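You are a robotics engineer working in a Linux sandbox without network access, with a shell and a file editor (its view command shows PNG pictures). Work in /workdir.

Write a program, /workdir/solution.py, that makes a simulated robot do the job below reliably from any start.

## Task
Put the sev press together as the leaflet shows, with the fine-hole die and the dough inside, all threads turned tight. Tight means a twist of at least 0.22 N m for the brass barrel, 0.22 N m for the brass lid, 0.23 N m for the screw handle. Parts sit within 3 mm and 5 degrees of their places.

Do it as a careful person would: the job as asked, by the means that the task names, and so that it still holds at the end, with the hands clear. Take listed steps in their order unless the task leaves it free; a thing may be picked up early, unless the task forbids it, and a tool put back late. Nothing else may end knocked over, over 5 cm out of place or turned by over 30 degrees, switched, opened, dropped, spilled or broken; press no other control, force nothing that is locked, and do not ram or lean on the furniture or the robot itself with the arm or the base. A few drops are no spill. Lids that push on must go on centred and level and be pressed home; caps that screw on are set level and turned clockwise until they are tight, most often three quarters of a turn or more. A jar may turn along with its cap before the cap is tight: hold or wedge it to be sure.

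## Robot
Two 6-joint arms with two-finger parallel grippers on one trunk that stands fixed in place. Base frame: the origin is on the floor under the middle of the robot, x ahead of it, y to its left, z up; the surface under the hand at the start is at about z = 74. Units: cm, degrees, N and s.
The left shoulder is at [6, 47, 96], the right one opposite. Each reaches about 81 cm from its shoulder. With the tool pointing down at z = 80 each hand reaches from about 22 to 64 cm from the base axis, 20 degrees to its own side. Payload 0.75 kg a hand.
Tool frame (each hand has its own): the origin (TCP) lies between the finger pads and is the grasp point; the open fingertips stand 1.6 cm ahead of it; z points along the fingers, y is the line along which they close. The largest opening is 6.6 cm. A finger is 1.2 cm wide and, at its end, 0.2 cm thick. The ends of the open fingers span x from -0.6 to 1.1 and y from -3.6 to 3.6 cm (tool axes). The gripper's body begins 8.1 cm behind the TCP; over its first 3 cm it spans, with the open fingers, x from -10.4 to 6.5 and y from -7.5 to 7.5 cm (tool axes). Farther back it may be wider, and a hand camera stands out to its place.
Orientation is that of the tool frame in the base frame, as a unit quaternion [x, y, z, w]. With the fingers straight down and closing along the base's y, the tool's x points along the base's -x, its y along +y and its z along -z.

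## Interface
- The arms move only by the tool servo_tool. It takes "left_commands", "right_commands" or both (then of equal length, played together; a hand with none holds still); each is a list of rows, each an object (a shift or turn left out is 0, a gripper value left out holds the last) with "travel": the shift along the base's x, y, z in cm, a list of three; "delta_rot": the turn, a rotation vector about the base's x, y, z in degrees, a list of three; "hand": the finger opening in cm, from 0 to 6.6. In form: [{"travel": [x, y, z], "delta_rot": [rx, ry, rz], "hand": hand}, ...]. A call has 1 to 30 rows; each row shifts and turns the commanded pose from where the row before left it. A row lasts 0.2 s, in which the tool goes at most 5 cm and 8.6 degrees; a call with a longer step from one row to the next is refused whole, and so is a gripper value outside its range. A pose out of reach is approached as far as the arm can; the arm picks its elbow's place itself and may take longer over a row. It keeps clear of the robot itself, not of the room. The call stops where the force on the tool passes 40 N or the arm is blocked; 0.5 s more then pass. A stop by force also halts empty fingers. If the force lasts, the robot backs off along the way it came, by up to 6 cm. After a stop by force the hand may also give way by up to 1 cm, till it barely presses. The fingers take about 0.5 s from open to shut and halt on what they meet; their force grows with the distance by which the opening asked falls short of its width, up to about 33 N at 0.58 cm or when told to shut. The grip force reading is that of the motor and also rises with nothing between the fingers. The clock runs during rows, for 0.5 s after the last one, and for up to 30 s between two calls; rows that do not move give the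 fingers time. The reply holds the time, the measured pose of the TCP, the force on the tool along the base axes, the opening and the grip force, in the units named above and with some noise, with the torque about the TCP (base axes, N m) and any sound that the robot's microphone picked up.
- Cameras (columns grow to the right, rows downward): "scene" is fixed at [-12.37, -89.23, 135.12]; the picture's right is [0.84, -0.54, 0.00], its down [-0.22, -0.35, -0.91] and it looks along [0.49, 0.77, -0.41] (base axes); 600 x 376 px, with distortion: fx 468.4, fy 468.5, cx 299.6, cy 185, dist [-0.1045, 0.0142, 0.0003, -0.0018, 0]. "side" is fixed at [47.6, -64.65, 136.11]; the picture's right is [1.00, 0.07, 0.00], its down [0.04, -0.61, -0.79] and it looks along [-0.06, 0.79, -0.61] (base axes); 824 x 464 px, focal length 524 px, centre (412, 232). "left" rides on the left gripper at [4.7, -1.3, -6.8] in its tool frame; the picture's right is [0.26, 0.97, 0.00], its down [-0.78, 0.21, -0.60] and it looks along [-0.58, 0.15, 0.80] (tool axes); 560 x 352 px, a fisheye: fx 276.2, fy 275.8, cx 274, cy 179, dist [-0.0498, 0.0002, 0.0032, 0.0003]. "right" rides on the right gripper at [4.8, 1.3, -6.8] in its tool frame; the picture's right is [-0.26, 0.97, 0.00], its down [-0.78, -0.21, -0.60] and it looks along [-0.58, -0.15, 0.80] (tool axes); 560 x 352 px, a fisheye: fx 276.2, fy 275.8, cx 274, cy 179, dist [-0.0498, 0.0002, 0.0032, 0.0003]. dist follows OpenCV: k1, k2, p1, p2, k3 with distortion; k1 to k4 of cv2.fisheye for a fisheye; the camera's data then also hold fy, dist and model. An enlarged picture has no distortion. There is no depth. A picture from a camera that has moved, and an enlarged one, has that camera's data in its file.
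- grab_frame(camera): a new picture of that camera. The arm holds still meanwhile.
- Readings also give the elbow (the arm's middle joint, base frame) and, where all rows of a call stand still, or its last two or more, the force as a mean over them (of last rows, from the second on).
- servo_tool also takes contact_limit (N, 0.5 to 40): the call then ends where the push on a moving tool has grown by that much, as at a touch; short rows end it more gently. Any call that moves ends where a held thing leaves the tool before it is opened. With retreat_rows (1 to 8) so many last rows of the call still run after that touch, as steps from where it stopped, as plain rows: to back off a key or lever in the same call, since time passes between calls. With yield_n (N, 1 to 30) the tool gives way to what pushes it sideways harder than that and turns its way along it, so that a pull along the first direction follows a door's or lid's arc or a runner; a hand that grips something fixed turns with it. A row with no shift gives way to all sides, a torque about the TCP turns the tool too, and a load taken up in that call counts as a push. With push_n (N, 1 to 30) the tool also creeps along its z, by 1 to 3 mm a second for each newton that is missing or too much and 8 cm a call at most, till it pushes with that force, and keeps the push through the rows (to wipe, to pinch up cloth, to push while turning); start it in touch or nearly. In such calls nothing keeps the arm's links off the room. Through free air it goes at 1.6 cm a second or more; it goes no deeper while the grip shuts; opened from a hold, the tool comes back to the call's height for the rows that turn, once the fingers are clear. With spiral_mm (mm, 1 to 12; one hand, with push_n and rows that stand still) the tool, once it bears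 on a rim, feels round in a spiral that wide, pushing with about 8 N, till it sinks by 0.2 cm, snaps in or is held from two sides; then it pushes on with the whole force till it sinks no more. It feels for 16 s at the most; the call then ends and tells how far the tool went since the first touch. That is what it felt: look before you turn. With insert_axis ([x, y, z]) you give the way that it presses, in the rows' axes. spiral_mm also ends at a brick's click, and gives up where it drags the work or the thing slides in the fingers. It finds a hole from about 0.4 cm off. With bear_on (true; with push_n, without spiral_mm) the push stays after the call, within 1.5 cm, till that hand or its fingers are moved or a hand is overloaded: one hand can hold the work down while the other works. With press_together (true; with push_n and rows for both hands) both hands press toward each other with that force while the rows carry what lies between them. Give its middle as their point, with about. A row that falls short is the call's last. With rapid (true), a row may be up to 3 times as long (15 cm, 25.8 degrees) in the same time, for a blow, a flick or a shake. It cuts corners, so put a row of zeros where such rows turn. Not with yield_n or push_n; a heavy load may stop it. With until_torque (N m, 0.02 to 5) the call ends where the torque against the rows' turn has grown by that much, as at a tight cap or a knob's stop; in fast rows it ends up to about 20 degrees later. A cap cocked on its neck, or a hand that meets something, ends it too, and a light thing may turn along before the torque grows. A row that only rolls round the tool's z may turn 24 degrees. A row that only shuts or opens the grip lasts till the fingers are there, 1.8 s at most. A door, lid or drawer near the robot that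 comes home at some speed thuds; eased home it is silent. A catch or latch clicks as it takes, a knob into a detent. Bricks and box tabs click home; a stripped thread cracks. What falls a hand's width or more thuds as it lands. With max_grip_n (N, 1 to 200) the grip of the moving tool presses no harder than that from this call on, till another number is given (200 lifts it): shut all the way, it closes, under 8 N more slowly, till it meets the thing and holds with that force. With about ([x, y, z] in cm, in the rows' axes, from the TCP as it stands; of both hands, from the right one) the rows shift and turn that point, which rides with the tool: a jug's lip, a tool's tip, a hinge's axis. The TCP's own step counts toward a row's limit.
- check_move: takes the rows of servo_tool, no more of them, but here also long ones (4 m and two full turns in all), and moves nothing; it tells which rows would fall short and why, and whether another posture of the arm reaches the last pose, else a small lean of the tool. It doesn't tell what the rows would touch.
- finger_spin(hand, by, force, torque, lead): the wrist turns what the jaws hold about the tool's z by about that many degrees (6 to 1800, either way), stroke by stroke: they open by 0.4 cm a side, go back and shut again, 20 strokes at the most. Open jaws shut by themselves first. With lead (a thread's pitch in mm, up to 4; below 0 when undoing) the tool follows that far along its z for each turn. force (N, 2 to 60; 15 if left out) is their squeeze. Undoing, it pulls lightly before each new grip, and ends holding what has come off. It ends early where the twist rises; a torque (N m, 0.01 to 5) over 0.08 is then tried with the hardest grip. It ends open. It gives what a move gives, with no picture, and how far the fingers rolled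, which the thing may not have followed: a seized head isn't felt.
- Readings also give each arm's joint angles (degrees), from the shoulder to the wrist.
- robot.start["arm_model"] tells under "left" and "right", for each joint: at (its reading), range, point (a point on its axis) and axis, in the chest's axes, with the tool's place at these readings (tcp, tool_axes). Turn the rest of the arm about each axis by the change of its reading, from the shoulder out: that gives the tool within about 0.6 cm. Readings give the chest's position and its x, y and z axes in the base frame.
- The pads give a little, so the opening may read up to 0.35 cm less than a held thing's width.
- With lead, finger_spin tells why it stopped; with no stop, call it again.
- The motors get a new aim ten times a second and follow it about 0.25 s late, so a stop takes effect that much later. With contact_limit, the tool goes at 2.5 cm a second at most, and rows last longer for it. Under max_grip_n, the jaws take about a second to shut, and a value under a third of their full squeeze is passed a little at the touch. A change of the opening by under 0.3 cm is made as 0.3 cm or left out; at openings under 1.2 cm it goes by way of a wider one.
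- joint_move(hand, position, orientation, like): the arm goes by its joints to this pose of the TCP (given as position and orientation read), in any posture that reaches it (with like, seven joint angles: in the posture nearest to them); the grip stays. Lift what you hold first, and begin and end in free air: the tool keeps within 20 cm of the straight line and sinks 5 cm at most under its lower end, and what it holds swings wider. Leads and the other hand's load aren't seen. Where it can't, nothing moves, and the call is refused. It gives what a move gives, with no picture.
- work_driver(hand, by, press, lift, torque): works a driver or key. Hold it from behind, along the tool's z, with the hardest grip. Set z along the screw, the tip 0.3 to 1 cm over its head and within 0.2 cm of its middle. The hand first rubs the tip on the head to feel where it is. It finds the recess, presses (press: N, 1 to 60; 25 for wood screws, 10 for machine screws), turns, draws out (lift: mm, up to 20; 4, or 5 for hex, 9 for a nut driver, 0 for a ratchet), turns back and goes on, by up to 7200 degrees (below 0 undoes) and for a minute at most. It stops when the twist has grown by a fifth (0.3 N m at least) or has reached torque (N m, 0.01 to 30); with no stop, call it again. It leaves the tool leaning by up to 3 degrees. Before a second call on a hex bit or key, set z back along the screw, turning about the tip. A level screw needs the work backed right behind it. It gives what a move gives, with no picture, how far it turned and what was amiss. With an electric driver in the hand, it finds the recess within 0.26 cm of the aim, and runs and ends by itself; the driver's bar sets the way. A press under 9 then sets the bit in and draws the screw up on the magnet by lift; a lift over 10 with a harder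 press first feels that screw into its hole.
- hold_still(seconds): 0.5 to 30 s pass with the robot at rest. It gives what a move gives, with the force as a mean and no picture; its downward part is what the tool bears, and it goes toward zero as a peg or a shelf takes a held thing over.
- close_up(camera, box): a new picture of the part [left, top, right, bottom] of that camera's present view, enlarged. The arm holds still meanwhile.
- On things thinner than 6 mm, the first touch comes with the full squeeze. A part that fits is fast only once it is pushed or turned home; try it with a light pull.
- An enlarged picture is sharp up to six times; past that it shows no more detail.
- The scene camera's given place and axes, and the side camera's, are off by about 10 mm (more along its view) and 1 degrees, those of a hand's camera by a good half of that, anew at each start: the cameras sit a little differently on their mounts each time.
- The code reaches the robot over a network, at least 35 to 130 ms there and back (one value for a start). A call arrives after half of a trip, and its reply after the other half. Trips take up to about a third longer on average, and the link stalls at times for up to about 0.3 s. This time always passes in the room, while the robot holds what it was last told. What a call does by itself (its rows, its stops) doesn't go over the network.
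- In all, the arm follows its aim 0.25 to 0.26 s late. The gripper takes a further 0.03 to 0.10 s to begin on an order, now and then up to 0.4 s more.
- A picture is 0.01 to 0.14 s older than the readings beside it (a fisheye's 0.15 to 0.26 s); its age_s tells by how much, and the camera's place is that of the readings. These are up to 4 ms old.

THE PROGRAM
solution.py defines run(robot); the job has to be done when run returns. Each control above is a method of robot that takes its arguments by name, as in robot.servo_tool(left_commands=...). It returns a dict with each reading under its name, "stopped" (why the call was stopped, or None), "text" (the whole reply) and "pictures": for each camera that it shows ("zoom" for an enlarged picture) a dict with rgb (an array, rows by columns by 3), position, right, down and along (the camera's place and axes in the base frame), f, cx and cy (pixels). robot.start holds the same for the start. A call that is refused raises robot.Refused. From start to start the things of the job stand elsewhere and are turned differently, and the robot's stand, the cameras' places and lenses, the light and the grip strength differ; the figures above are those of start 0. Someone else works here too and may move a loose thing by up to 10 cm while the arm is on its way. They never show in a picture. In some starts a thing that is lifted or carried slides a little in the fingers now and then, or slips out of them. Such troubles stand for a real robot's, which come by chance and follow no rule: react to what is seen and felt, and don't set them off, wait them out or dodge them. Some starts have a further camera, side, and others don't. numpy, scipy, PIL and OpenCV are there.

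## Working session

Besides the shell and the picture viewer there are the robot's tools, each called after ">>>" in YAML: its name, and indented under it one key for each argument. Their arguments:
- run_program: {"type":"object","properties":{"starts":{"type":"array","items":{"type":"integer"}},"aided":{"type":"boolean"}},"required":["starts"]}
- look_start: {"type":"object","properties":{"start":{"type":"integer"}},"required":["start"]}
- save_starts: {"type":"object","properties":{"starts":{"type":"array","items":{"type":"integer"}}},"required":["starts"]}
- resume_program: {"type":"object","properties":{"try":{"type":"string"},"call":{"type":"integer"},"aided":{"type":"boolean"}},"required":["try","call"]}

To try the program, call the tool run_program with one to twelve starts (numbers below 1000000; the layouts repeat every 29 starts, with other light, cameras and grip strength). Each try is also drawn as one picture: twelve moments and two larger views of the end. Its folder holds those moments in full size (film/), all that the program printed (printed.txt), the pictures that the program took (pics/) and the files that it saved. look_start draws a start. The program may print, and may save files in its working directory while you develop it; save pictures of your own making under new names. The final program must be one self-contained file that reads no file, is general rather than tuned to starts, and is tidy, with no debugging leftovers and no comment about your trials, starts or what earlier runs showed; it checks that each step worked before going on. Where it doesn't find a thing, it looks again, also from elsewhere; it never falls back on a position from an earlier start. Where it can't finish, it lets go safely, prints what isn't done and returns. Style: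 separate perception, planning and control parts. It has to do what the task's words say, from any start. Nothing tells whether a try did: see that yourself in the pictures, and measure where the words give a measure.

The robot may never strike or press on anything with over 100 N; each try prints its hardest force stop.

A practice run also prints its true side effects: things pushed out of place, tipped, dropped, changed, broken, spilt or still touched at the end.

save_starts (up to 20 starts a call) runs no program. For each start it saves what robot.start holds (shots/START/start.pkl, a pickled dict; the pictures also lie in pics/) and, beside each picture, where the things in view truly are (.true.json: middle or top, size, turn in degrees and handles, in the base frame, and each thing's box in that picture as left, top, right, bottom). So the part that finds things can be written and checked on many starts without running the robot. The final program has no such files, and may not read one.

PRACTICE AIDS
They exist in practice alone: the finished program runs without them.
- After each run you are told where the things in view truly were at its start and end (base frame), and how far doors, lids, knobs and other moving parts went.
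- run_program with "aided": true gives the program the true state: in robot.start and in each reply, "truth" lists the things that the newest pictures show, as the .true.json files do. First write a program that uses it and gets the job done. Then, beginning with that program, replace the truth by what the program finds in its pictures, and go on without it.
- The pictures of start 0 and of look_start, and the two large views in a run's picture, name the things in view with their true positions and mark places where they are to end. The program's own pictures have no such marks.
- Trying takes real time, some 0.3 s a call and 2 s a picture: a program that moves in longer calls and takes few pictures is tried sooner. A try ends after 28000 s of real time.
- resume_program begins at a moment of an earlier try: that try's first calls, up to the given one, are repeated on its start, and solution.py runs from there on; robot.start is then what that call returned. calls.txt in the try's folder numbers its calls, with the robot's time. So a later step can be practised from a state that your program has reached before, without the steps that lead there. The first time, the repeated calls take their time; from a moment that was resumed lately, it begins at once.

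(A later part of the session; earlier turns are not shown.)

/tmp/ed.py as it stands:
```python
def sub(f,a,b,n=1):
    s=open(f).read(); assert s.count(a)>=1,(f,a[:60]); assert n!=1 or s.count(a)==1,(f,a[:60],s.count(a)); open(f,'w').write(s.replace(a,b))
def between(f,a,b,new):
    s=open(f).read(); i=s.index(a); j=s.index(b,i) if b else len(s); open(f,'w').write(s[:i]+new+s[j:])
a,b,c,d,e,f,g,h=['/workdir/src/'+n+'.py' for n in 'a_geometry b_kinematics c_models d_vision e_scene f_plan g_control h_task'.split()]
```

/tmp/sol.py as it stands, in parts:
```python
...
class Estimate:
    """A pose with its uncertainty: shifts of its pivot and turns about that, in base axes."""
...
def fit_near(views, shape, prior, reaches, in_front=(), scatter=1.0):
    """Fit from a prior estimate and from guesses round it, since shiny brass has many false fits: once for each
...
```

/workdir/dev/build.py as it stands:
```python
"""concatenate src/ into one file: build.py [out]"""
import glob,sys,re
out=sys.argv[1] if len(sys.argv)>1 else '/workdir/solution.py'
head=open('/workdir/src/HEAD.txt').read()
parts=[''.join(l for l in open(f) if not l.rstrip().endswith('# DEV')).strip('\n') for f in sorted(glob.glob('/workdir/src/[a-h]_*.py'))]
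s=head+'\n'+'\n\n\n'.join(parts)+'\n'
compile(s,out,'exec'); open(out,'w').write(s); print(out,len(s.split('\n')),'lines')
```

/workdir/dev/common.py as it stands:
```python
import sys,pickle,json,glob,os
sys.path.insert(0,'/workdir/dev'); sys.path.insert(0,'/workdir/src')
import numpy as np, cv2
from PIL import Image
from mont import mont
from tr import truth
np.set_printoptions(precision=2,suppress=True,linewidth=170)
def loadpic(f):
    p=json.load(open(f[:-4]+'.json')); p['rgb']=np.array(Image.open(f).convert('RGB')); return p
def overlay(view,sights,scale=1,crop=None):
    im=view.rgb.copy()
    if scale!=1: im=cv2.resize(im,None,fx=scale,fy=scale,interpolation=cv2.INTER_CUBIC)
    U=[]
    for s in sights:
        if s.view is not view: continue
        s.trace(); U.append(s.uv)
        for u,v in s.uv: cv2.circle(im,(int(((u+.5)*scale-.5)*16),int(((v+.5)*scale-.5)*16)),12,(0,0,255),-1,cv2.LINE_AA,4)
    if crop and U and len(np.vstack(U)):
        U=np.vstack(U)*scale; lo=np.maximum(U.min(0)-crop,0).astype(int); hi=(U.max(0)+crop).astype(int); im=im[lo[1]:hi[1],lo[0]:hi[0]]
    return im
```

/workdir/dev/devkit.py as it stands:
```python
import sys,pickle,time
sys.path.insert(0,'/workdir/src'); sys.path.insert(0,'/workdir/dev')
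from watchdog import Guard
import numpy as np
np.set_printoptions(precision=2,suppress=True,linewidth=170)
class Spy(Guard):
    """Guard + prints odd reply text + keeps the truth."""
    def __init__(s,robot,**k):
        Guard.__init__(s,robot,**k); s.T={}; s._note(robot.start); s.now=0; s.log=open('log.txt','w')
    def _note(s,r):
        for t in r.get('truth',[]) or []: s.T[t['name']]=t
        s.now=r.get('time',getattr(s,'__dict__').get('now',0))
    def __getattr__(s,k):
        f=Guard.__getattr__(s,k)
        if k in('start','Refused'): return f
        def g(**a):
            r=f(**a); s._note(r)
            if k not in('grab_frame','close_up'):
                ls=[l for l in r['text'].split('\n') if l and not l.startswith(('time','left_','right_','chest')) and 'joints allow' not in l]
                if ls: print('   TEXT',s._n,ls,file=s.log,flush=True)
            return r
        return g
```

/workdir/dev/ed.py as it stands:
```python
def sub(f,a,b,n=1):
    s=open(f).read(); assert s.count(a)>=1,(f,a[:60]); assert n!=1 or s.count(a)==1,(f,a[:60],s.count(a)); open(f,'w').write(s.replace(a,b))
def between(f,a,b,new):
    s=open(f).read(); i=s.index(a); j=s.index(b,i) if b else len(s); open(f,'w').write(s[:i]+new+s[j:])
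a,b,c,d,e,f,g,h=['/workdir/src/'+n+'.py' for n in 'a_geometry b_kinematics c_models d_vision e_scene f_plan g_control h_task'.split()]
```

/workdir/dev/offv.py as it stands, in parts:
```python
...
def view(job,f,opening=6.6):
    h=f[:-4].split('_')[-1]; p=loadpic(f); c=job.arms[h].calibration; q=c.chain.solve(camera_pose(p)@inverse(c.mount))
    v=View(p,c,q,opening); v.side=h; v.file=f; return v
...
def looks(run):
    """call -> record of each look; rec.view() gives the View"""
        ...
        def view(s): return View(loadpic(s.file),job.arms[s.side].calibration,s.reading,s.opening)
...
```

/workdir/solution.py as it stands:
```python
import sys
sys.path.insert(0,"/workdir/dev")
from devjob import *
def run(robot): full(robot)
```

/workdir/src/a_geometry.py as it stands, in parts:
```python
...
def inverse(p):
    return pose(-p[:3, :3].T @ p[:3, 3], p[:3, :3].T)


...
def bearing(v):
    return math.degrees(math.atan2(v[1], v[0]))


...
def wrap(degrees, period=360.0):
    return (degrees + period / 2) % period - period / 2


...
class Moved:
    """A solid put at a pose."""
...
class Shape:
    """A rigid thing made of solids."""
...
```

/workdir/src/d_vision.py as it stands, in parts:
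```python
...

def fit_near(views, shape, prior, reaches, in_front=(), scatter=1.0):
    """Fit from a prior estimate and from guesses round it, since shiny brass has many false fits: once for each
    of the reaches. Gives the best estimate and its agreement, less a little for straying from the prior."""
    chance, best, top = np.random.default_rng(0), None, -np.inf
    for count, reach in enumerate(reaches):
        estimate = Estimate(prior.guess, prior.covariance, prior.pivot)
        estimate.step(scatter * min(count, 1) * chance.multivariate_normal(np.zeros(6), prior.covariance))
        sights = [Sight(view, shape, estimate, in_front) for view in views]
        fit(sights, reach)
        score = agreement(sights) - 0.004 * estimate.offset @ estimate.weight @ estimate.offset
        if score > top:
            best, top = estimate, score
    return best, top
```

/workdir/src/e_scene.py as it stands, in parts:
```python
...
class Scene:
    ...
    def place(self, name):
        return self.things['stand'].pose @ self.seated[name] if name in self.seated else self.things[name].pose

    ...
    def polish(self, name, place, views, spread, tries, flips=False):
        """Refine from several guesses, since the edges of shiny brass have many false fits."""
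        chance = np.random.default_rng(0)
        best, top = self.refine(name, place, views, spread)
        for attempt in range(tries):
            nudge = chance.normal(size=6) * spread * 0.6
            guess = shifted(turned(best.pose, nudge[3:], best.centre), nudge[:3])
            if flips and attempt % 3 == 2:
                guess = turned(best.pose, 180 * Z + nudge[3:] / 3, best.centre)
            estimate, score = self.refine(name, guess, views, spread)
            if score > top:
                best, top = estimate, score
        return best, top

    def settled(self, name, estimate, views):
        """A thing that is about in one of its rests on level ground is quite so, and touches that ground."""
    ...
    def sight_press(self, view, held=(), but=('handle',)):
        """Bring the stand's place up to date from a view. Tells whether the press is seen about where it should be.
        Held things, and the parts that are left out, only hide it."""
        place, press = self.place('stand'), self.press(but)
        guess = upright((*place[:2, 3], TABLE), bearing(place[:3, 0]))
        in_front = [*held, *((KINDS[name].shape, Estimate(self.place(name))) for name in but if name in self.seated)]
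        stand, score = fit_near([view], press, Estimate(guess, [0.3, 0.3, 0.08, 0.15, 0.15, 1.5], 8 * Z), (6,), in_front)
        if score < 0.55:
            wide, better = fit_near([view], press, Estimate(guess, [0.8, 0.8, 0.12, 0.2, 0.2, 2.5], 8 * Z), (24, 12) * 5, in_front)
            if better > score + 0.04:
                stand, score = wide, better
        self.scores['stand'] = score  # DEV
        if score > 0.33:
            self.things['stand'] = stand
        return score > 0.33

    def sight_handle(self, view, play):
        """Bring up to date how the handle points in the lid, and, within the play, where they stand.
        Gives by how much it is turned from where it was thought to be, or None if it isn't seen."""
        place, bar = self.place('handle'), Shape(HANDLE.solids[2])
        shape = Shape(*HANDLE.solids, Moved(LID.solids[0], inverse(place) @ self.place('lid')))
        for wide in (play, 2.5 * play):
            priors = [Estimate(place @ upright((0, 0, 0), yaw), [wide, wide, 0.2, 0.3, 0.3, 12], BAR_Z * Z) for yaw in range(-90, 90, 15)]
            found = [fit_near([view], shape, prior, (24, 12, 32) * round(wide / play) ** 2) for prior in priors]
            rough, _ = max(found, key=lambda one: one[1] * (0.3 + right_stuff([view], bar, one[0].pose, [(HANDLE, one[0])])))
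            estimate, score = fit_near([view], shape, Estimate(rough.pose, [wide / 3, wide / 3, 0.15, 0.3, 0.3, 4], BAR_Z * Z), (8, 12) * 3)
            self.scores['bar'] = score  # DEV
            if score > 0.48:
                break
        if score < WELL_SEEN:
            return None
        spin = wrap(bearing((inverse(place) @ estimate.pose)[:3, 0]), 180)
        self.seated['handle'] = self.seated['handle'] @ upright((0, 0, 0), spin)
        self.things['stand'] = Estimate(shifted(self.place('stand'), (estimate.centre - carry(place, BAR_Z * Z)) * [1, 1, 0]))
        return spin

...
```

```bash
cd /workdir/dev && python - <<'EOF'
from ed import *
sub(d,"def fit_near(views, shape, prior, reaches, in_front=(), scatter=1.0):","def fit_near(views, shape, prior, reaches, in_front=(), scatter=1.0, enough=1.0):")
sub(d,"""    of the reaches. Gives the best estimate and its agreement, less a little for straying from the prior.\"\"\"""","""    of the reaches, or till the agreement is enough. Gives the best estimate and its agreement, less a little for
    straying from the prior.\"\"\"""")
sub(d,"            best, top = estimate, score\n    return best, top","            best, top = estimate, score\n        if top > enough:\n            break\n    return best, top")
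between(e,"        place, bar = self.place('handle'), Shape(HANDLE","        if score < WELL_SEEN:\n            return None\n        spin",'''        place = self.place('handle')
        shape = Shape(*HANDLE.solids, Moved(LID.solids[0], inverse(place) @ self.place('lid')))
        for wide, spin, tries in ((play, 18, 15), (2.2 * play, 15, 60), (play, 60, 40)):
            rough, _ = fit_near([view], shape, Estimate(place, [wide, wide, 0.2, 0.3, 0.3, spin], BAR_Z * Z), (12, 24, 32) * tries, enough=0.6)
            estimate, score = fit_near([view], shape, Estimate(rough.pose, [play / 2, play / 2, 0.15, 0.3, 0.3, 4], BAR_Z * Z), (8, 12) * 3)
            if score > 0.48:
                break
        self.scores['bar'] = score  # DEV
''')
sub(e,"Estimate(guess, [0.8, 0.8, 0.12, 0.2, 0.2, 2.5], 8 * Z), (24, 12) * 5, in_front)","prior, (24, 12) * (5 if score > 0.42 else 25), in_front, enough=0.6)")
sub(e,"        if score < 0.55:\n            wide, better = fit_near([view], press,","        if score < 0.55:\n            prior = Estimate(guess, [0.9, 0.9, 0.12, 0.2, 0.2, 2.5], 8 * Z)\n            wide, better = fit_near([view], press,")
EOF
cat > t2.py <<'EOF'
from offv import *
import time
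for run in ('037_start14','037_start25'):
  L=looks(run); cs=[int(l.split()[0]) for l in open(f'/workdir/runs/{run}/log.txt') if ' screwed ' in l and 'handle' in l][:40]; out=[]; t0=time.time()
  for c in cs:
    r=L[c]; v=r.view(); sc=r.scene; q=r.reading+r.off[:6]; p0=sc.place('stand')[:3,3].copy()
    ok=sc.sight_handle(v,0.6); t=r.T['screw handle']['yaw']-r.T['press stand']['yaw']
    out.append(f"{sc.scores['bar']:.2f}/{wrap(bearing(sc.seated['handle'][:3,0])-t,180):.0f}")
  print(run,' '.join(out),f'{time.time()-t0:.1f}s',flush=True)
EOF
timeout 560 python t2.py
```

```text
037_start14 0.77/0 0.70/1 0.61/1 0.70/0 0.74/0 0.66/-0 0.66/0 0.59/45 0.62/-1 0.61/-0 0.66/0 0.69/-2 0.66/-0 0.65/-1 0.67/0 0.68/-0 0.65/1 0.61/-1 0.71/0 0.66/-2 0.67/-0 0.61/-1 0.67/1 0.64/-2 0.64/1 0.59/-1 0.72/1 0.70/-1 0.66/0 0.61/-1 0.69/0 0.68/-1 0.65/-1 0.64/-1 0.67/-0 0.72/-1 0.65/0 0.61/-0 0.71/0 0.65/-1 11.9s
037_start25 0.67/0 0.73/-0 0.67/-0 0.75/1 0.65/-1 0.67/-1 0.72/-1 0.75/-0 0.71/-0 0.73/-1 0.67/-1 0.70/-1 0.75/-1 0.74/-0 0.74/-1 0.73/-0 0.72/-1 0.74/-0 0.71/-1 0.75/-0 0.67/-1 0.65/-0 0.68/-0 0.78/-0 0.74/-1 0.73/-1 0.72/-1 0.74/0 0.73/-0 0.73/0 0.67/-0 0.66/-1 0.67/-1 0.77/0 0.72/-0 0.74/-0 0.67/-0 0.73/0 0.71/-0 0.73/-1 6.5s
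```

```bash
cd /workdir/dev && python sl.py 037_start25 handle | cut -c1-420 | head -22; python sl.py 037_start25 piston | cut -c1-420; python sl.py 037_start9 lid | cut -c1-420; for s in 0 2 9 14 25; do python sl.py 037_start$s all | grep -E " tight|^CK" | awk '{printf "%s ", ($1=="CK")? $2"@"$6 : $3}'; echo; done
```

```text
CK handle call 608 t 1062.6
608 move side=right tilt=-24 hop=True cost=8.38 612c0.58 e[-0.14 -0.16 -0.05] t90/90 614c0.61 e[-0.08 -0.19 -0.04] t90/90 g1.22 619h0.61
619 no way
619 PRINT Trying again: the right arm found no way. 622h0.63 624h0.63 put-0.05
641 move side=right tilt=-54 hop=False cost=4.26 645c0.55 e[0.15 -0.22 -0.03] t91/90 648c0.61 e[0.15 -0.19 -0.01] t90/90 g0.90 654h0.67 661h0.67 p0.72 e[-0.01 -0.13 0.06] t1/1 667h0.70 p0.72 e[-0.09 -0.05 0.03] t0/1 670h0.66 p0.63 e[0.07 -0. 0.13] t1/1 low0.15 wig0.15
685 insp (np.float64(0.75) off[0. 0. 0.] lean0.00 e[-0.01 -0.1 -0.05] t0/0
685 S l-24 140+: (0.62 dz-0.05) g2.30 117 22 (0.71 dz-0.03)
702 S l-24 20+: (0.53 dz-0.03) g2.27 20 (0.68 dz-0.04)
714 S l-24 150+: (0.58 dz-0.04) g2.30 117 31 (0.71 dz-0.02)
733 S l-24 20+: (0.74 dz-0.02) g2.30 20 (0.78 dz-0.03)
746 S l-24 20+: (0.73 dz-0.03) g2.30 20 (0.73 dz-0.04)
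761 S l-24 140+: (0.59 dz-0.04) g2.30 117 22 (0.71 dz-0.02)
780 S l-24 30+: (0.75 dz-0.02) g2.30 29 (0.77 dz-0.04)
792 S l-24 20+: (0.74 dz-0.04) g2.30 20 (0.73 dz-0.05)
803 S l-24 150+: (0.60 dz-0.05) g2.30 117 31 (0.72 dz-0.03)
820 S l-24 20+: (0.70 dz-0.03) g2.29 20 (0.77 dz-0.04)
834 S r-24 50+: (0.64 dz-0.04) g2.30 49 (0.70 dz0.03)
850 S l-24 130+: (0.58 dz0.03) g2.30 117 12 (0.74 dz-0.04)
864 S l-24 20+: (0.74 dz-0.04) g2.30 20 (0.74 dz-0.05)
874 S l-24 150+: (0.63 dz-0.05) g2.29 117 31 (0.70 dz-0.03)
894 S l-24 20+: (0.73 dz-0.03) g2.29 20 (0.74 dz-0.04)

CK piston call 327 t 575.9
327 move side=right tilt=12 hop=False cost=0.67 331c0.70 e[0.11 -0.11 -0.04] t0/0 334c0.70 e[0.1 -0.09 0.] t0/0 g1.33 340h0.71 !1 ['stopped in row 4 (right hand): the held thing left the t
341 PRINT Trying again: the right arm was stopped on its way.
360 search what=piston point=[ 42.27 -14.73] found=['piston']
360 move side=right tilt=-15 hop=False cost=0.92 363c0.68 e[0.15 -0.17 -0.15] t0/0 366c0.66 e[0.11 -0.19 -0.09] t0/0 g1.31 376h0.65 382h0.65 p0.53 e[-0.03 -0.05 0.08] t1/3 391h0.65 p0.54 e[0.01 -0.03 0.22] t0/3 395h0.64 p0.56 e[-0.1 -0.02 0.22] t0/2 low0.74
405 insp (np.float64(0.31) off[0.19 0.02 0.22] lean0.45 e[-0.01 -0.19 -0.03] t0/0

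CK lid call 420 t 674.8
420 move side=right tilt=12 hop=False cost=0.51 424c0.69 e[0.11 0.03 -0.08] t0/0 426c0.63 e[0.11 0.05 -0.07] t0/0 g2.91 !9 ['stopped in row 5 (right hand): the held thing left the t
429 PRINT Trying again: the lid left the fingers.
446 search what=lid point=[ 37.36 -30.77] found=['lid']
446 move side=right tilt=24 hop=False cost=0.92 449c0.76 e[0.11 -0.02 0.1] t0/0 455c0.72 e[0.09 -0.08 0.12] t0/0 g2.93 460h0.67 465h0.69 p0.69 e[-0.01 -0.1 0.01] t1/0 468h0.72 p0.74 e[-0.01 0.12 0.09] t0/1 474h0.70 p0.74 e[0.04 0.14 0.02] t1/1 low0.02
488 insp (np.float64(0.53) off[0. 0. 0.] lean0.00 e[0.01 0.1 -0.02] t0/0
488 S r0 300+: (0.65 dz-0.02) g2.91 189 111
504 S r0 300+: (0.63 dz0.06) g2.93 189 111
523 S r0 300+: (0.50 dz0.03) g2.93 189 111
537 S r0 300+: (0.62 dz0.01) g2.93 185* 23* 1*
554 tight turns=3.08 stops=3
557 insp (np.float64(0.56) off[0. 0. 0.] lean0.00 e[0. 0.1 0.03] t0/0
dish@75.2 yoke@166.5 die@265.1 barrel@310.9 turns=3.02 dough@538.5 piston@670.1 lid@751.9 turns=3.04 handle@990.2 turns=4.11 
dish@69.3 yoke@151.4 die@203.4 barrel@253.2 turns=3.03 dough@467.4 piston@524.8 lid@575.1 turns=3.01 handle@792.6 turns=4.18 
dish@76.0 yoke@161.4 die@269.1 barrel@322.1 turns=3.00 dough@558.7 piston@617.0 lid@674.8 turns=3.08 handle@922.5 turns=4.24 
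dish@74.3 yoke@163.0 die@218.4 barrel@261.0 turns=2.98 dough@459.7 piston@508.4 lid@556.2 turns=3.05 handle@759.3 turns=6.09 
dish@72.2 yoke@150.9 die@193.7 barrel@248.9 turns=3.25 dough@525.0 piston@575.9 lid@685.7 turns=3.84 handle@1062.6 turns=4.54 
```

```bash
cd /workdir && ls && ls dev src && wc -l src/* && cat solution.py && cat dev/devjob.py && cat dev/build.py
```

```text
dev
pics
runs
shots
solution.py
src
start0
dev:
__pycache__
arc1.py
basic.py
build.py
cal1.py
cal_22.pkl
cal_4.pkl
cal_6.pkl
calfit.py
col.py
common.py
det1.py
det2.py
devjob.py
devkit.py
dims.py
ed.py
errfit.py
fing.py
geo_view.py
geofit.py
geofit2.py
gv.py
hf.py
hf2.py
hf3.py
hl.py
leaf.py
mont.py
offv.py
old_kin.py
ortho.py
plan1.py
plan2.py
reach.py
sagfit.py
sl.py
stub.sh
sv.py
t1.py
t2.py
tr.py
watchdog.py

src:
HEAD.txt
__pycache__
a_geometry.py
b_kinematics.py
c_models.py
d_vision.py
e_scene.py
f_plan.py
g_control.py
h_task.py
      7 src/HEAD.txt
      0 src/__pycache__
    235 src/a_geometry.py
     79 src/b_kinematics.py
     83 src/c_models.py
    274 src/d_vision.py
    386 src/e_scene.py
    313 src/f_plan.py
    172 src/g_control.py
    531 src/h_task.py
   2080 totalwc: src/__pycache__: Is a directory
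```

```bash
cd /workdir && cat src/h_task.py
```

```text
from g_control import *  # DEV

# ======================================================================================
# The job: survey the table, then bring each part to the press in the leaflet's order.
# ======================================================================================

# Where each hand looks at first: the offset from the stand (ahead, to its own side), the distance,
# the lean of the view (outward, sideways) and the roll of the wrist.
SURVEY = ((0, 0, 30, 25, 0, 0), (0, 0, 28, 20, 20, 100), (-12, 12, 28, 5, 0, 140), (0, 25, 30, 0, 0, 60),
          (-8, 40, 28, 0, 0, 0), (14, 38, 30, 25, 0, -40), (12, 18, 28, 25, 0, -90), (0, 25, 28, -20, 0, -150),
          (0, 0, 28, 20, -20, -100), (0, 0, 38, 45, 0, -20))
# Offsets from the stand of the places at which a lost thing is looked for.
SWEEP = ((0, 0), (-14, -12), (-14, 12), (-10, -32), (10, -20), (10, -42), (-10, 32), (10, 20), (10, 42), (-6, -54), (-6, 54))
SOMEWHERE = Shape(Lathe([(0, 0), (13, 0), (13, 7), (0, 7)], []))
SIDES = {'left': 1, 'right': -1}
FIRST_TOUCH = 0.15   # N m at which a thread that is turned quickly begins to bind
TIGHT = 3            # how often in a row a tight thread binds


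class GiveUp(Exception):
    """The job can't go on."""


class Mishap(Exception):
    """A step went wrong; it can be tried again after another look."""


class Grasp:
    """A part in a hand. place is its pose in the tool's frame."""

    def __init__(self, arm, name, hold):
        self.arm, self.name, self.hold, self.part = arm, name, hold, PARTS[name]
        self.place, self.width = inverse(hold.tool), arm.opening

    @property
    def pose(self):
        return self.arm.tool @ self.place

    @property
    def foot(self):
        return self.place[:3, 3]

    @property
    def holding(self):
        return self.arm.opening > self.width - min(0.5, 0.5 * self.width) and not self.arm.emptied

    def tool_for(self, place):
        return place @ inverse(self.place)

    def easiest(self, places, terrain, lift=2.5):
        """The index of that one of the places to which the part is best brought as it is held, or None."""
        cost = strain(self.arm.chain, self.tool_for(places), self.hold, terrain, 3.0, lift)
        return int(cost.argmin()) if np.isfinite(cost).any() else None

    def outline(self):
        """Points on the hand and the part, and the room that each should have."""
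        points, needs = hand_points(self.hold.width)
        skin = carry(self.place, KINDS[self.name].shape.skin)
        return np.vstack([points, skin]), np.r_[needs, np.full(len(skin), 0.2)]

    def confirm(self):
        if not self.holding:
            raise Mishap(f'the {self.name} left the fingers')


class Job:
    def __init__(self, robot):
        self.arms = {side: Arm(robot, side) for side in SIDES}
        self.chains = {side: arm.chain for side, arm in self.arms.items()}
        self.scene = Scene()
        self.active = None    # the arm that is out over the table
        self.grasp = None
        self.last_seen = {}
        self.done = []
        self.note = lambda *a, **k: None  # DEV

    def terrain(self):
        """All that is known to be in the way, and the ground round where a lost part was last seen."""
        known = [*self.scene.things, *self.scene.seated, self.grasp and self.grasp.name]
        lost = [(SOMEWHERE, upright((*point[:2], TABLE))) for name, point in self.last_seen.items() if name not in known]
        return Terrain(self.scene.shapes() + lost)

    def nearest(self, point):
        return sorted(self.arms.values(), key=lambda arm: norm(arm.chain.shoulder - point))

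    # ---------------------------------------------------------------------------- moving about

    def travel(self, arm, q, terrain):
        """Take an arm to a posture, over all that is in the way. The other arm makes room first."""
        if self.active not in (None, arm):
            self.park(self.active, terrain)
        self.active = arm
        outline = self.grasp.outline() if self.grasp else hand_points(OPEN)
        path = route(arm.chain, arm.q, q, terrain, *outline) if np.isfinite(q).all() else None
        if path is None:
            self.note('no way', dump=(arm.chain, arm.q, q, terrain.height, outline))  # DEV
            raise Mishap(f'the {arm.side} arm found no way')
        if not arm.follow(path, 0.7 if self.grasp else 1.0):
            raise Mishap(f'the {arm.side} arm was stopped on its way')

    def park(self, arm, terrain):
        self.active = arm
        self.travel(arm, arm.chain.solve(pose((30, 47 * SIDES[arm.side], 104), DOWN)), terrain)
        self.active = None

    def view_of(self, arm, target, distance, terrain, lean=15, aside=0, roll=None):
        """Look at a point from about this direction; gives the view, or None if the arm can't."""
        q, eyes = viewpoints(arm.calibration, target, distance, terrain, *hand_points(OPEN))
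        if not len(q):
            return None
        out = unit((target - arm.chain.shoulder) * [1, 1, 0])
        ray = turn(lean * np.cross(out, Z) + aside * SIDES[arm.side] * out) @ -Z
        off = np.degrees(np.arccos(np.clip(unit(target - eyes[:, :3, 3]) @ ray, -1, 1)))
        cost = off / 15 + np.abs(q[:, 5] - (arm.q[5] if roll is None else roll)) / 30
        if arm.opening < OPEN - 0.3:
            arm.grip(OPEN)
        try:
            self.travel(arm, q[cost.argmin()], terrain)
        except Mishap:
            return None
        return arm.look()

    # ---------------------------------------------------------------------------- looking

    def spot_stand(self):
        """The rough place of the stand, from high over the near part of the table."""
        bare = Terrain([])
        self.park(self.arms['right'], bare)
        for side, place in (('left', (33, 12, 104)), ('left', (36, 25, 104)), ('right', (33, -12, 104)), ('right', (36, -25, 104))):
            arm = self.arms[side]
            self.travel(arm, arm.chain.solve(pose(place, DOWN)), bare)
            ground = square((47, 0), (25, 40))
            found = Evidence([arm.look()], ground, np.full(ground.shape[:2], TABLE), (0.9,)).candidates(KINDS['stand'], 1)
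            if found and found[0][0] > 0.3:
                return found[0][1][:3, 3] + 1.2 * Z
        raise GiveUp('the stand was not found')

    def survey(self):
        """Learn the arms' errors and find all things."""
        for _ in range(3):
            stand = self.spot_stand()
            terrain = Terrain([(Shape(Block((-25, -60, 0), (20, 60, 8))), upright((*stand[:2], TABLE))),
                               (Shape(Block((0, -30, 0), (3, 30, 33))), pose((stand[0] + 14, stand[1], TABLE), turn(33 * Y)))])
            views = [self.view_of(self.arms[side], stand + (ahead, out * sign, 0), distance, terrain, *how)
                     for side, sign in SIDES.items() for ahead, out, distance, *how in SURVEY]
            views = [view for view in views if view]
            self.note('survey views', views=views)  # DEV
            if self.scene.calibrate(views, stand):
                self.scene.find([*PARTS, 'star die'], views, self.scene.place('stand')[:3, 3], (26, 58))
                return
        raise GiveUp('the stand was not seen well enough')

    def look_round(self, point):
        """Views of the table round a point, from three sides."""
        terrain, target = self.terrain(), np.r_[point[:2], TABLE + 2]
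        for arm in self.nearest(target):
            views = [self.view_of(arm, target, 28, terrain, *how) for how in ((5, 0), (25, 28), (25, -28))]
            if sum(view is not None for view in views) > 1:
                return [view for view in views if view]
        return []

    def search(self, name):
        """Look for a thing round the place where it was last seen, then all over the table."""
        stand = self.scene.place('stand')[:2, 3]
        points = [self.last_seen[name][:2]] * (name in self.last_seen)
        if points and norm(points[0] - stand) < 7:
            self.scene.seated[name] = seats(PARTS[name])[0]
            if self.accept(name) or name in self.scene.things:
                return
        near = points[0] if points else stand + (0, 25 if name in ('dish', 'yoke', 'die') else -25)
        for point in points + sorted((stand + offset for offset in SWEEP), key=lambda point: norm(point - near)):
            views = self.look_round(point)
            found = views and self.scene.find([name], views, point, 20)
            self.note('search', what=name, point=point, found=found, views=views)  # DEV
            if found:
                return
        raise GiveUp(f'the {name} was not found')

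    def lose(self, name, point):
        """Forget where a thing is, but for a point to begin the search at."""
        self.scene.things.pop(name, None)
        self.scene.seated.pop(name, None)
        self.last_seen[name] = point

    def sight_grasp(self, view):
        grasp = self.grasp
        place = self.scene.sight_held(grasp.name, view, grasp.place, grasp.hold.pinch)
        if place is not None:
            grasp.place = place
        self.note('held', grasp=grasp, view=view, score=self.scene.scores['held'])  # DEV
        return place is not None

    # ---------------------------------------------------------------------------- taking and leaving

    def close_on(self, name, hold):
        arm = self.active
        arm.grip(0, PARTS[name].force)
        self.note('gripped', opening=arm.opening, width=hold.width)  # DEV
        if not max(hold.width - 0.9, 0.5 * hold.width) < arm.opening < hold.width + 0.4:
            raise Mishap(f'the {name} is not in the fingers')
        return Grasp(arm, name, hold)

    def take(self, name, move):
        """Grip a loose part and lift it."""
        arm, hold, scene = self.arms[move.side], move.hold, self.scene
        tool = inverse(scene.place(name)) @ move.tool
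        try:
            self.travel(arm, arm.chain.solve(move.tool @ pose(-5 * Z)), self.terrain())
            self.reach_for(name, hold, tool)
            self.grasp = self.close_on(name, hold)
        finally:
            self.lose(name, scene.place(name)[:3, 3])
        arm.rise(3)
        self.grasp.confirm()
        self.sight_grasp(arm.look())

    def reach_for(self, name, hold, tool):
        """Bring the open fingers round a loose part, looking at it on the way. tool is their pose in its frame."""
        arm, scene = self.active, self.scene
        arm.grip(hold.opening)
        for gap, least in ((2.0, WELL_SEEN), (0.0, 0.3)):
            view = arm.look()
            score = scene.check(name, view)
            self.note('check', name=name, view=view, score=score)  # DEV
            if score < least:
                raise Mishap(f'the {name} is not where it was')
            goal = scene.place(name) @ tool @ pose(-gap * Z)
            if not arm.glide(goal, 0.3):
                raise Mishap(f'the {name} could not be reached')
            arm.settle(goal, hold.pinch, 0.15 if gap else 0.1)
        self.note('at grip', miss=carry(inverse(goal), carry(arm.tool, hold.pinch)) - hold.pinch)  # DEV

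    def release(self, opening, back=5.0):
        arm, self.grasp = self.active, None
        arm.relax()
        arm.grip(opening)
        if not arm.glide(arm.tool @ pose(-back * Z), 0.3) and not arm.stopped:
            arm.rise(0.6 * back)

    def put_down(self, spots):
        """Leave the held part on the table, at one of these spots."""
        grasp, terrain = self.grasp, self.terrain()
        arm, places = grasp.arm, (spots[:, None] @ grasp.part.spins).reshape(-1, 4, 4)
        index = grasp.easiest(pose(0.3 * Z) @ places, terrain)
        if index is None:
            raise Mishap(f'the {grasp.name} can not be put down there')
        place = places[index]
        self.travel(arm, arm.chain.solve(grasp.tool_for(shifted(place, 2.5 * Z))), terrain)
        self.sight_grasp(arm.look())
        arm.glide(grasp.tool_for(shifted(place, 0.8 * Z)), 0.2)
        arm.settle(grasp.tool_for(shifted(place, 0.8 * Z)), grasp.foot, 0.3)
        grasp.confirm()
        arm.bear([grasp.tool_for(shifted(place, height * Z)) for height in (0.5, 0.2, 0, -0.2)], (-Z, grasp.foot))
        self.note('put down', grasp=grasp, height=grasp.pose[2, 3] - place[2, 3])  # DEV
        self.scene.things[grasp.name] = Estimate(shifted(place, (grasp.pose - place)[:3, 3] * [1, 1, 0]))
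        self.release(grasp.hold.opening)

    # ---------------------------------------------------------------------------- into the press

    def hover(self, seat, height):
        """Hold the part at this height over its seat, and look at both."""
        grasp, scene = self.grasp, self.scene
        goal = grasp.tool_for(shifted(scene.place('stand') @ seat, height * Z))
        if not grasp.arm.glide(goal, 0.2):
            raise Mishap(f'the {grasp.name} could not be brought over its place')
        grasp.arm.settle(goal, grasp.foot, 0.15)
        grasp.confirm()
        view = grasp.arm.look()
        self.sight_grasp(view)
        seen = scene.sight_press(view, [(KINDS[grasp.name].shape, Estimate(grasp.pose))])
        self.note('press', grasp=grasp, view=view, score=scene.scores['stand'])  # DEV
        return seen

    def lower(self, seat):
        """Lower the part into its place, feeling round for the way in where it catches. Tells whether it went in."""
        grasp = self.grasp
        arm, part, place = grasp.arm, grasp.part, self.scene.place('stand') @ seat

        def height():
            return grasp.pose[2, 3] - place[2, 3]

        def over(level, offset=(0, 0, 0), yaw=0):
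            return grasp.tool_for(shifted(place, offset + level * Z) @ upright((0, 0, 0), yaw))

        arm.settle(over(part.entry + 0.5), grasp.foot, 0.06)
        self.note('lined up', grasp=grasp)  # DEV
        levels = np.arange(height() - 0.3, part.release - 0.45, -0.25)
        if part.pinned:
            swing = np.minimum(np.linspace(0, 2, 27), np.linspace(6, 0, 27)).clip(0, 1)
            spiral = [over(part.entry - 0.1 - 0.025 * i, 0.22 * s * heading(30 * i), 1.5 * s * math.sin(0.85 * i)) for i, s in enumerate(swing)]
            arm.bear([over(part.entry + 0.25), over(part.entry + 0.05), *spiral], ((0, 0, 0), grasp.foot), rest=0)
            levels = levels[levels < part.entry - 0.8]
        arm.bear([over(level) for level in levels], ((0, 0, 0), grasp.foot))
        self.note('lowered', grasp=grasp, height=height())  # DEV
        for radius in (0.25, 0.45) if part.firm else (0.12,):
            if height() < part.release + 0.15 or not grasp.holding:
                break
            level = max(height() - 0.5, part.release - 0.3)
            ring = [radius * min(1, a / 120, (720 - a) / 120) * heading(a) for a in range(40, 721, 40)]
            arm.bear([over(level, offset) for offset in ring], (-1.5 * Z * part.firm, grasp.foot))
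            if height() > part.release + 0.15:
                arm.bear([over(part.release - 0.3)], (-1.0 * Z, grasp.foot))
            self.note('wiggled', grasp=grasp, height=height())  # DEV
        grasp.confirm()
        return height() < part.release + min(0.35, 0.55 * (part.entry - part.release))

    def insert(self):
        """Bring the held part to its place in the press and leave it there."""
        grasp, scene, terrain = self.grasp, self.scene, self.terrain()
        arm, part, options = grasp.arm, grasp.part, seats(grasp.part)
        low = part.release + 0.5
        index = grasp.easiest(shifted(scene.place('stand'), low * Z) @ options, terrain, part.over - low)
        if index is None:
            raise Mishap(f'the {grasp.name} can not be put in as it is held')
        seat = options[index]
        self.travel(arm, arm.chain.solve(grasp.tool_for(shifted(scene.place('stand') @ seat, part.over * Z))), terrain)
        if not any([self.hover(seat, part.over), self.hover(seat, part.entry + 0.9)]):
            raise Mishap('the press is not where it was')
        for _ in range(4):
            self.hover(seat, part.entry + 0.55)
            if self.lower(seat):
                scene.seated[grasp.name] = seat
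                self.release(grasp.hold.opening)
                return
            arm.relax()
            self.hover(seat, part.entry + 0.9)
        raise Mishap(f'the {grasp.name} would not go in')

    def inspect(self, name, play):
        """Look at a part that was left in the press. Tells whether it is in its place, and where else it showed."""
        scene, kind, views, astray = self.scene, KINDS[name], [], None
        target = carry(scene.place(name), kind.shape.corners[:, 2].max() * Z)
        for arm in sorted(self.nearest(target), key=lambda arm: arm is not self.active):
            for lean, aside in ((0, 0), (15, 15), (15, -15)) if name == 'dough' else ((45, 0), (35, 35), (35, -35)):
                view = self.view_of(arm, target, 20, self.terrain(), lean, aside)
                if view is None or not scene.anchor(name, view):
                    continue
                views.append(view)
                seat = scene.seated[name]
                place = (seat if scene.dough_inside(view) else None) if name == 'dough' else scene.sight_seated(name, views, play)
                self.note('inspect', name=name, view=view, score=scene.scores[name], off=None if place is None else place[:3, 3] - seat[:3, 3], lean=None if place is None else angle(place[:3, 2], Z))  # DEV
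                if place is not None:
                    off = carry(place, kind.middle) - carry(seat, kind.middle)
                    if norm(off[:2]) < 0.25 and abs(off[2]) < 0.25 and angle(place[:3, 2], Z) < 4:
                        return True, None
                astray = place
            if views:
                break
        return False, astray

    def accept(self, name):
        """Tells whether a part that was left in the press is in its place. If not, it counts as loose again."""
        good, astray = self.inspect(name, [0.35, 0.35, 0.4, 4, 4, 2])
        if not good:
            self.lose(name, self.scene.place(name)[:3, 3])
        if astray is not None:
            self.scene.things[name] = Estimate(self.scene.place('stand') @ astray)
        return good

    # ---------------------------------------------------------------------------- threads

    def grip_screwed(self, name, move):
        arm, scene = self.arms[move.side], self.scene
        self.travel(arm, arm.chain.solve(move.tool @ pose(-BACK_OFF * Z)), self.terrain())
        if abs(arm.opening - move.hold.opening) > 0.3:
            arm.grip(move.hold.opening)
        tool = inverse(scene.place(name)) @ move.tool
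        view = arm.look()
        seen = scene.sight_handle(view, 0.6) is not None if name == 'handle' else scene.sight_press(view)
        self.note('screwed', name=name, view=view, score=scene.scores['bar' if name == 'handle' else 'stand'])  # DEV
        if not seen:
            raise Mishap('the press is not where it was')
        goal = scene.place(name) @ tool
        if not arm.glide(goal, 0.3):
            raise Mishap(f'the {name} could not be reached')
        arm.settle(goal, move.hold.pinch, 0.15)
        return self.close_on(name, move.hold)

    def stroke(self, grasp, arc, stops):
        """Turn a screwed part clockwise with one grip, by the arc at most: quickly till it binds, then slowly against
        the full torque. stops counts how often in a row it has bound. Gives how far the hand went, and the new count."""
        arm, thread = grasp.arm, grasp.part.thread
        start, axis, gone = arm.tool, self.scene.place(grasp.name)[:3, 3], 0.0
        centring = (axis - carry(start, grasp.hold.pinch)) * [1, 1, 0]
        for _ in range(12):
            if gone > arc - 5 or stops >= TIGHT or not grasp.holding:
                break
            step, torque = (2.0, thread.torque) if stops else (7 / (1 - grasp.hold.tilt / 40), FIRST_TOUCH)
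            end = min(arc, gone + 27 * step)
            tools = [shifted(turned(shifted(start, centring * np.clip(a / 45, 0, 1)), -a * Z, axis), -a / 360 * thread.pitch * Z)
                     for a in np.linspace(gone, end, int((end - gone) / step) + 2)[1:]]
            arm.relax()
            whole = arm.bear(tools, (-2 * Z, grasp.foot), rest=0, until_torque=torque)
            middle = (gone + end) / 2
            went = wrap(-turn_vector(arm.tool @ inverse(start))[2] - middle) + middle - gone
            self.note('twist', arc=end - gone, went=went, stop=arm.bound, M=arm.torque, F=arm.force, z=carry(arm.tool, grasp.hold.pinch)[2] - TABLE)  # DEV
            gone, stops = gone + went, stops + 1 if arm.bound else stops * (went < 30)
            if not whole and not arm.bound:
                break
        return gone, stops

    def screw(self, name):
        """Turn a part down its thread, stroke by stroke. Tells whether it has come to withstand the full torque."""
        scene, part, thread = self.scene, PARTS[name], PARTS[name].thread
        turns, stops, jams, slipping = (part.seat - scene.seated[name][2, 3]) / thread.pitch, 0, 0, False
        for _ in range(60):
            planned = plan_stroke(self.chains, scene, name, self.active and self.active.side, slipping)
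            if planned is None:
                raise Mishap(f'the {name} can not be reached for turning')
            move, arc = planned
            self.note('stroke', side=move.side, tilt=move.hold.tilt, arc=arc, lead=move.lead, turns=turns)  # DEV
            gone, stops = self.stroke(self.grip_screwed(name, move), arc, stops)
            self.release(move.hold.opening, BACK_OFF)
            scene.seated[name] = upright(part.height(turns + gone / 360) * Z, bearing(scene.seated[name][:3, 0]) - gone)
            if name == 'handle':
                slip = scene.sight_handle(self.active.look(), 0.6) or 0
                self.note('slip', slip=slip, score=scene.scores['bar'])  # DEV
                gone, slipping = gone - slip, slip > 8 or stops > 0
            turns += gone / 360
            if stops >= TIGHT:
                if turns > 0.6 * thread.turns or jams > 1:
                    break
                stops, jams = 0, jams + 1
            if turns > thread.turns + thread.spare:
                break
        self.note('tight', turns=turns, stops=stops)  # DEV
        return stops >= TIGHT

    def tighten(self, name):
        """Screw a part home. The threads lie in a row, so the torque that the handle withstands goes through all."""
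        scene, part = self.scene, PARTS[name]
        tight = self.screw(name)
        scene.seated[name][2, 3] = part.height(part.thread.turns)
        down, astray = self.inspect(name, [0.06, 0.06, 0.45, 0.5, 0.5, 2])
        if not down:
            if astray is not None:
                scene.seated[name][2, 3] = np.clip(astray[2, 3], scene.seated[name][2, 3], part.seat)
            raise Mishap(f'the {name} is not seen to be down')
        if not tight and name == 'handle':
            raise Mishap('the handle has not come tight')

    # ---------------------------------------------------------------------------- the whole job

    def set_aside(self):
        """Leave the held part on the table: as it rests best, or else just as it is held."""
        grasp, arm, terrain = self.grasp, self.grasp.arm, self.terrain()
        arm.relax()
        arm.rise(3)
        self.sight_grasp(arm.look())
        as_held = pose((0, 0, 0), grasp.pose[:3, :3])
        as_held[2, 3] = -carry(as_held, KINDS[grasp.name].shape.skin)[:, 2].min()
        for rests in (None, None, [(as_held, 360)], [(as_held, 360)]):
            try:
                if grasp.holding:
                    return self.put_down(free_spots(self.scene, grasp.name, terrain, rests))
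            except Mishap as mishap:
                print(f'Also, {mishap}.')
        if grasp.holding:
            arm.glide(shifted(arm.tool, (TABLE - grasp.pose[2, 3]) * Z), 0.2, contact_limit=8)

    def recover(self, name):
        """After a mishap: free the hand, and find the press again."""
        scene, arm = self.scene, self.active
        if self.grasp and self.grasp.holding:
            self.set_aside()
        if self.grasp:
            self.lose(name, arm.tool[:3, 3])
        if arm:
            self.release(min(OPEN, arm.opening + 2.2 * arm.shut), 4.0)
        for _ in range(2):
            views = self.look_round(scene.place('stand')[:3, 3])
            if views and scene.find_press(views):
                return
        raise GiveUp('the press was not found again')

    def bring(self, name, shunned):
        """Bring a loose part into the press, or to a spot on its way there."""
        move = plan_move(self.chains, self.scene, name, shunned)
        if move is None:
            self.lose(name, self.scene.place(name)[:3, 3])
            raise Mishap(f'there is no way to take the {name}')
        self.note('move', side=move.side, tilt=move.hold.tilt, hop=move.spot is not None, cost=move.cost)  # DEV
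        shunned.append((move.side, move.hold))
        self.take(name, move)
        if move.spot is not None:
            return self.put_down(move.spot[None])
        self.insert()
        if not self.accept(name):
            raise Mishap(f'the {name} is not in its place')

    def install(self, name):
        scene, shunned = self.scene, []
        for _ in range(14):
            try:
                if name in scene.things:
                    self.bring(name, shunned)
                elif name not in scene.seated:
                    self.search(name)
                if name in scene.seated:
                    if PARTS[name].thread:
                        self.tighten(name)
                    return self.done.append(name)
            except Mishap as mishap:
                print(f'Trying again: {mishap}.')
                self.recover(name)
        raise GiveUp(f'the {name} could not be fitted')

    def stand_clear(self):
        for arm in [self.active] * bool(self.active):
            try:
                self.park(arm, self.terrain())
            except Mishap:
                arm.glide(arm.tool @ pose(-6 * Z), 0.3)

    def run(self):
        try:
            self.survey()
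            for name in PARTS:
                if name not in self.scene.things:
                    self.search(name)
            for name in PARTS:
                self.install(name)
        except (GiveUp, Mishap) as reason:
            print(f'Giving up: {reason}.')
        self.stand_clear()
        left = [name for name in PARTS if name not in self.done]
        print('Not done: ' + ', '.join(left) + '.' if left else 'The press is put together.')


def run(robot):
    Job(robot).run()
```

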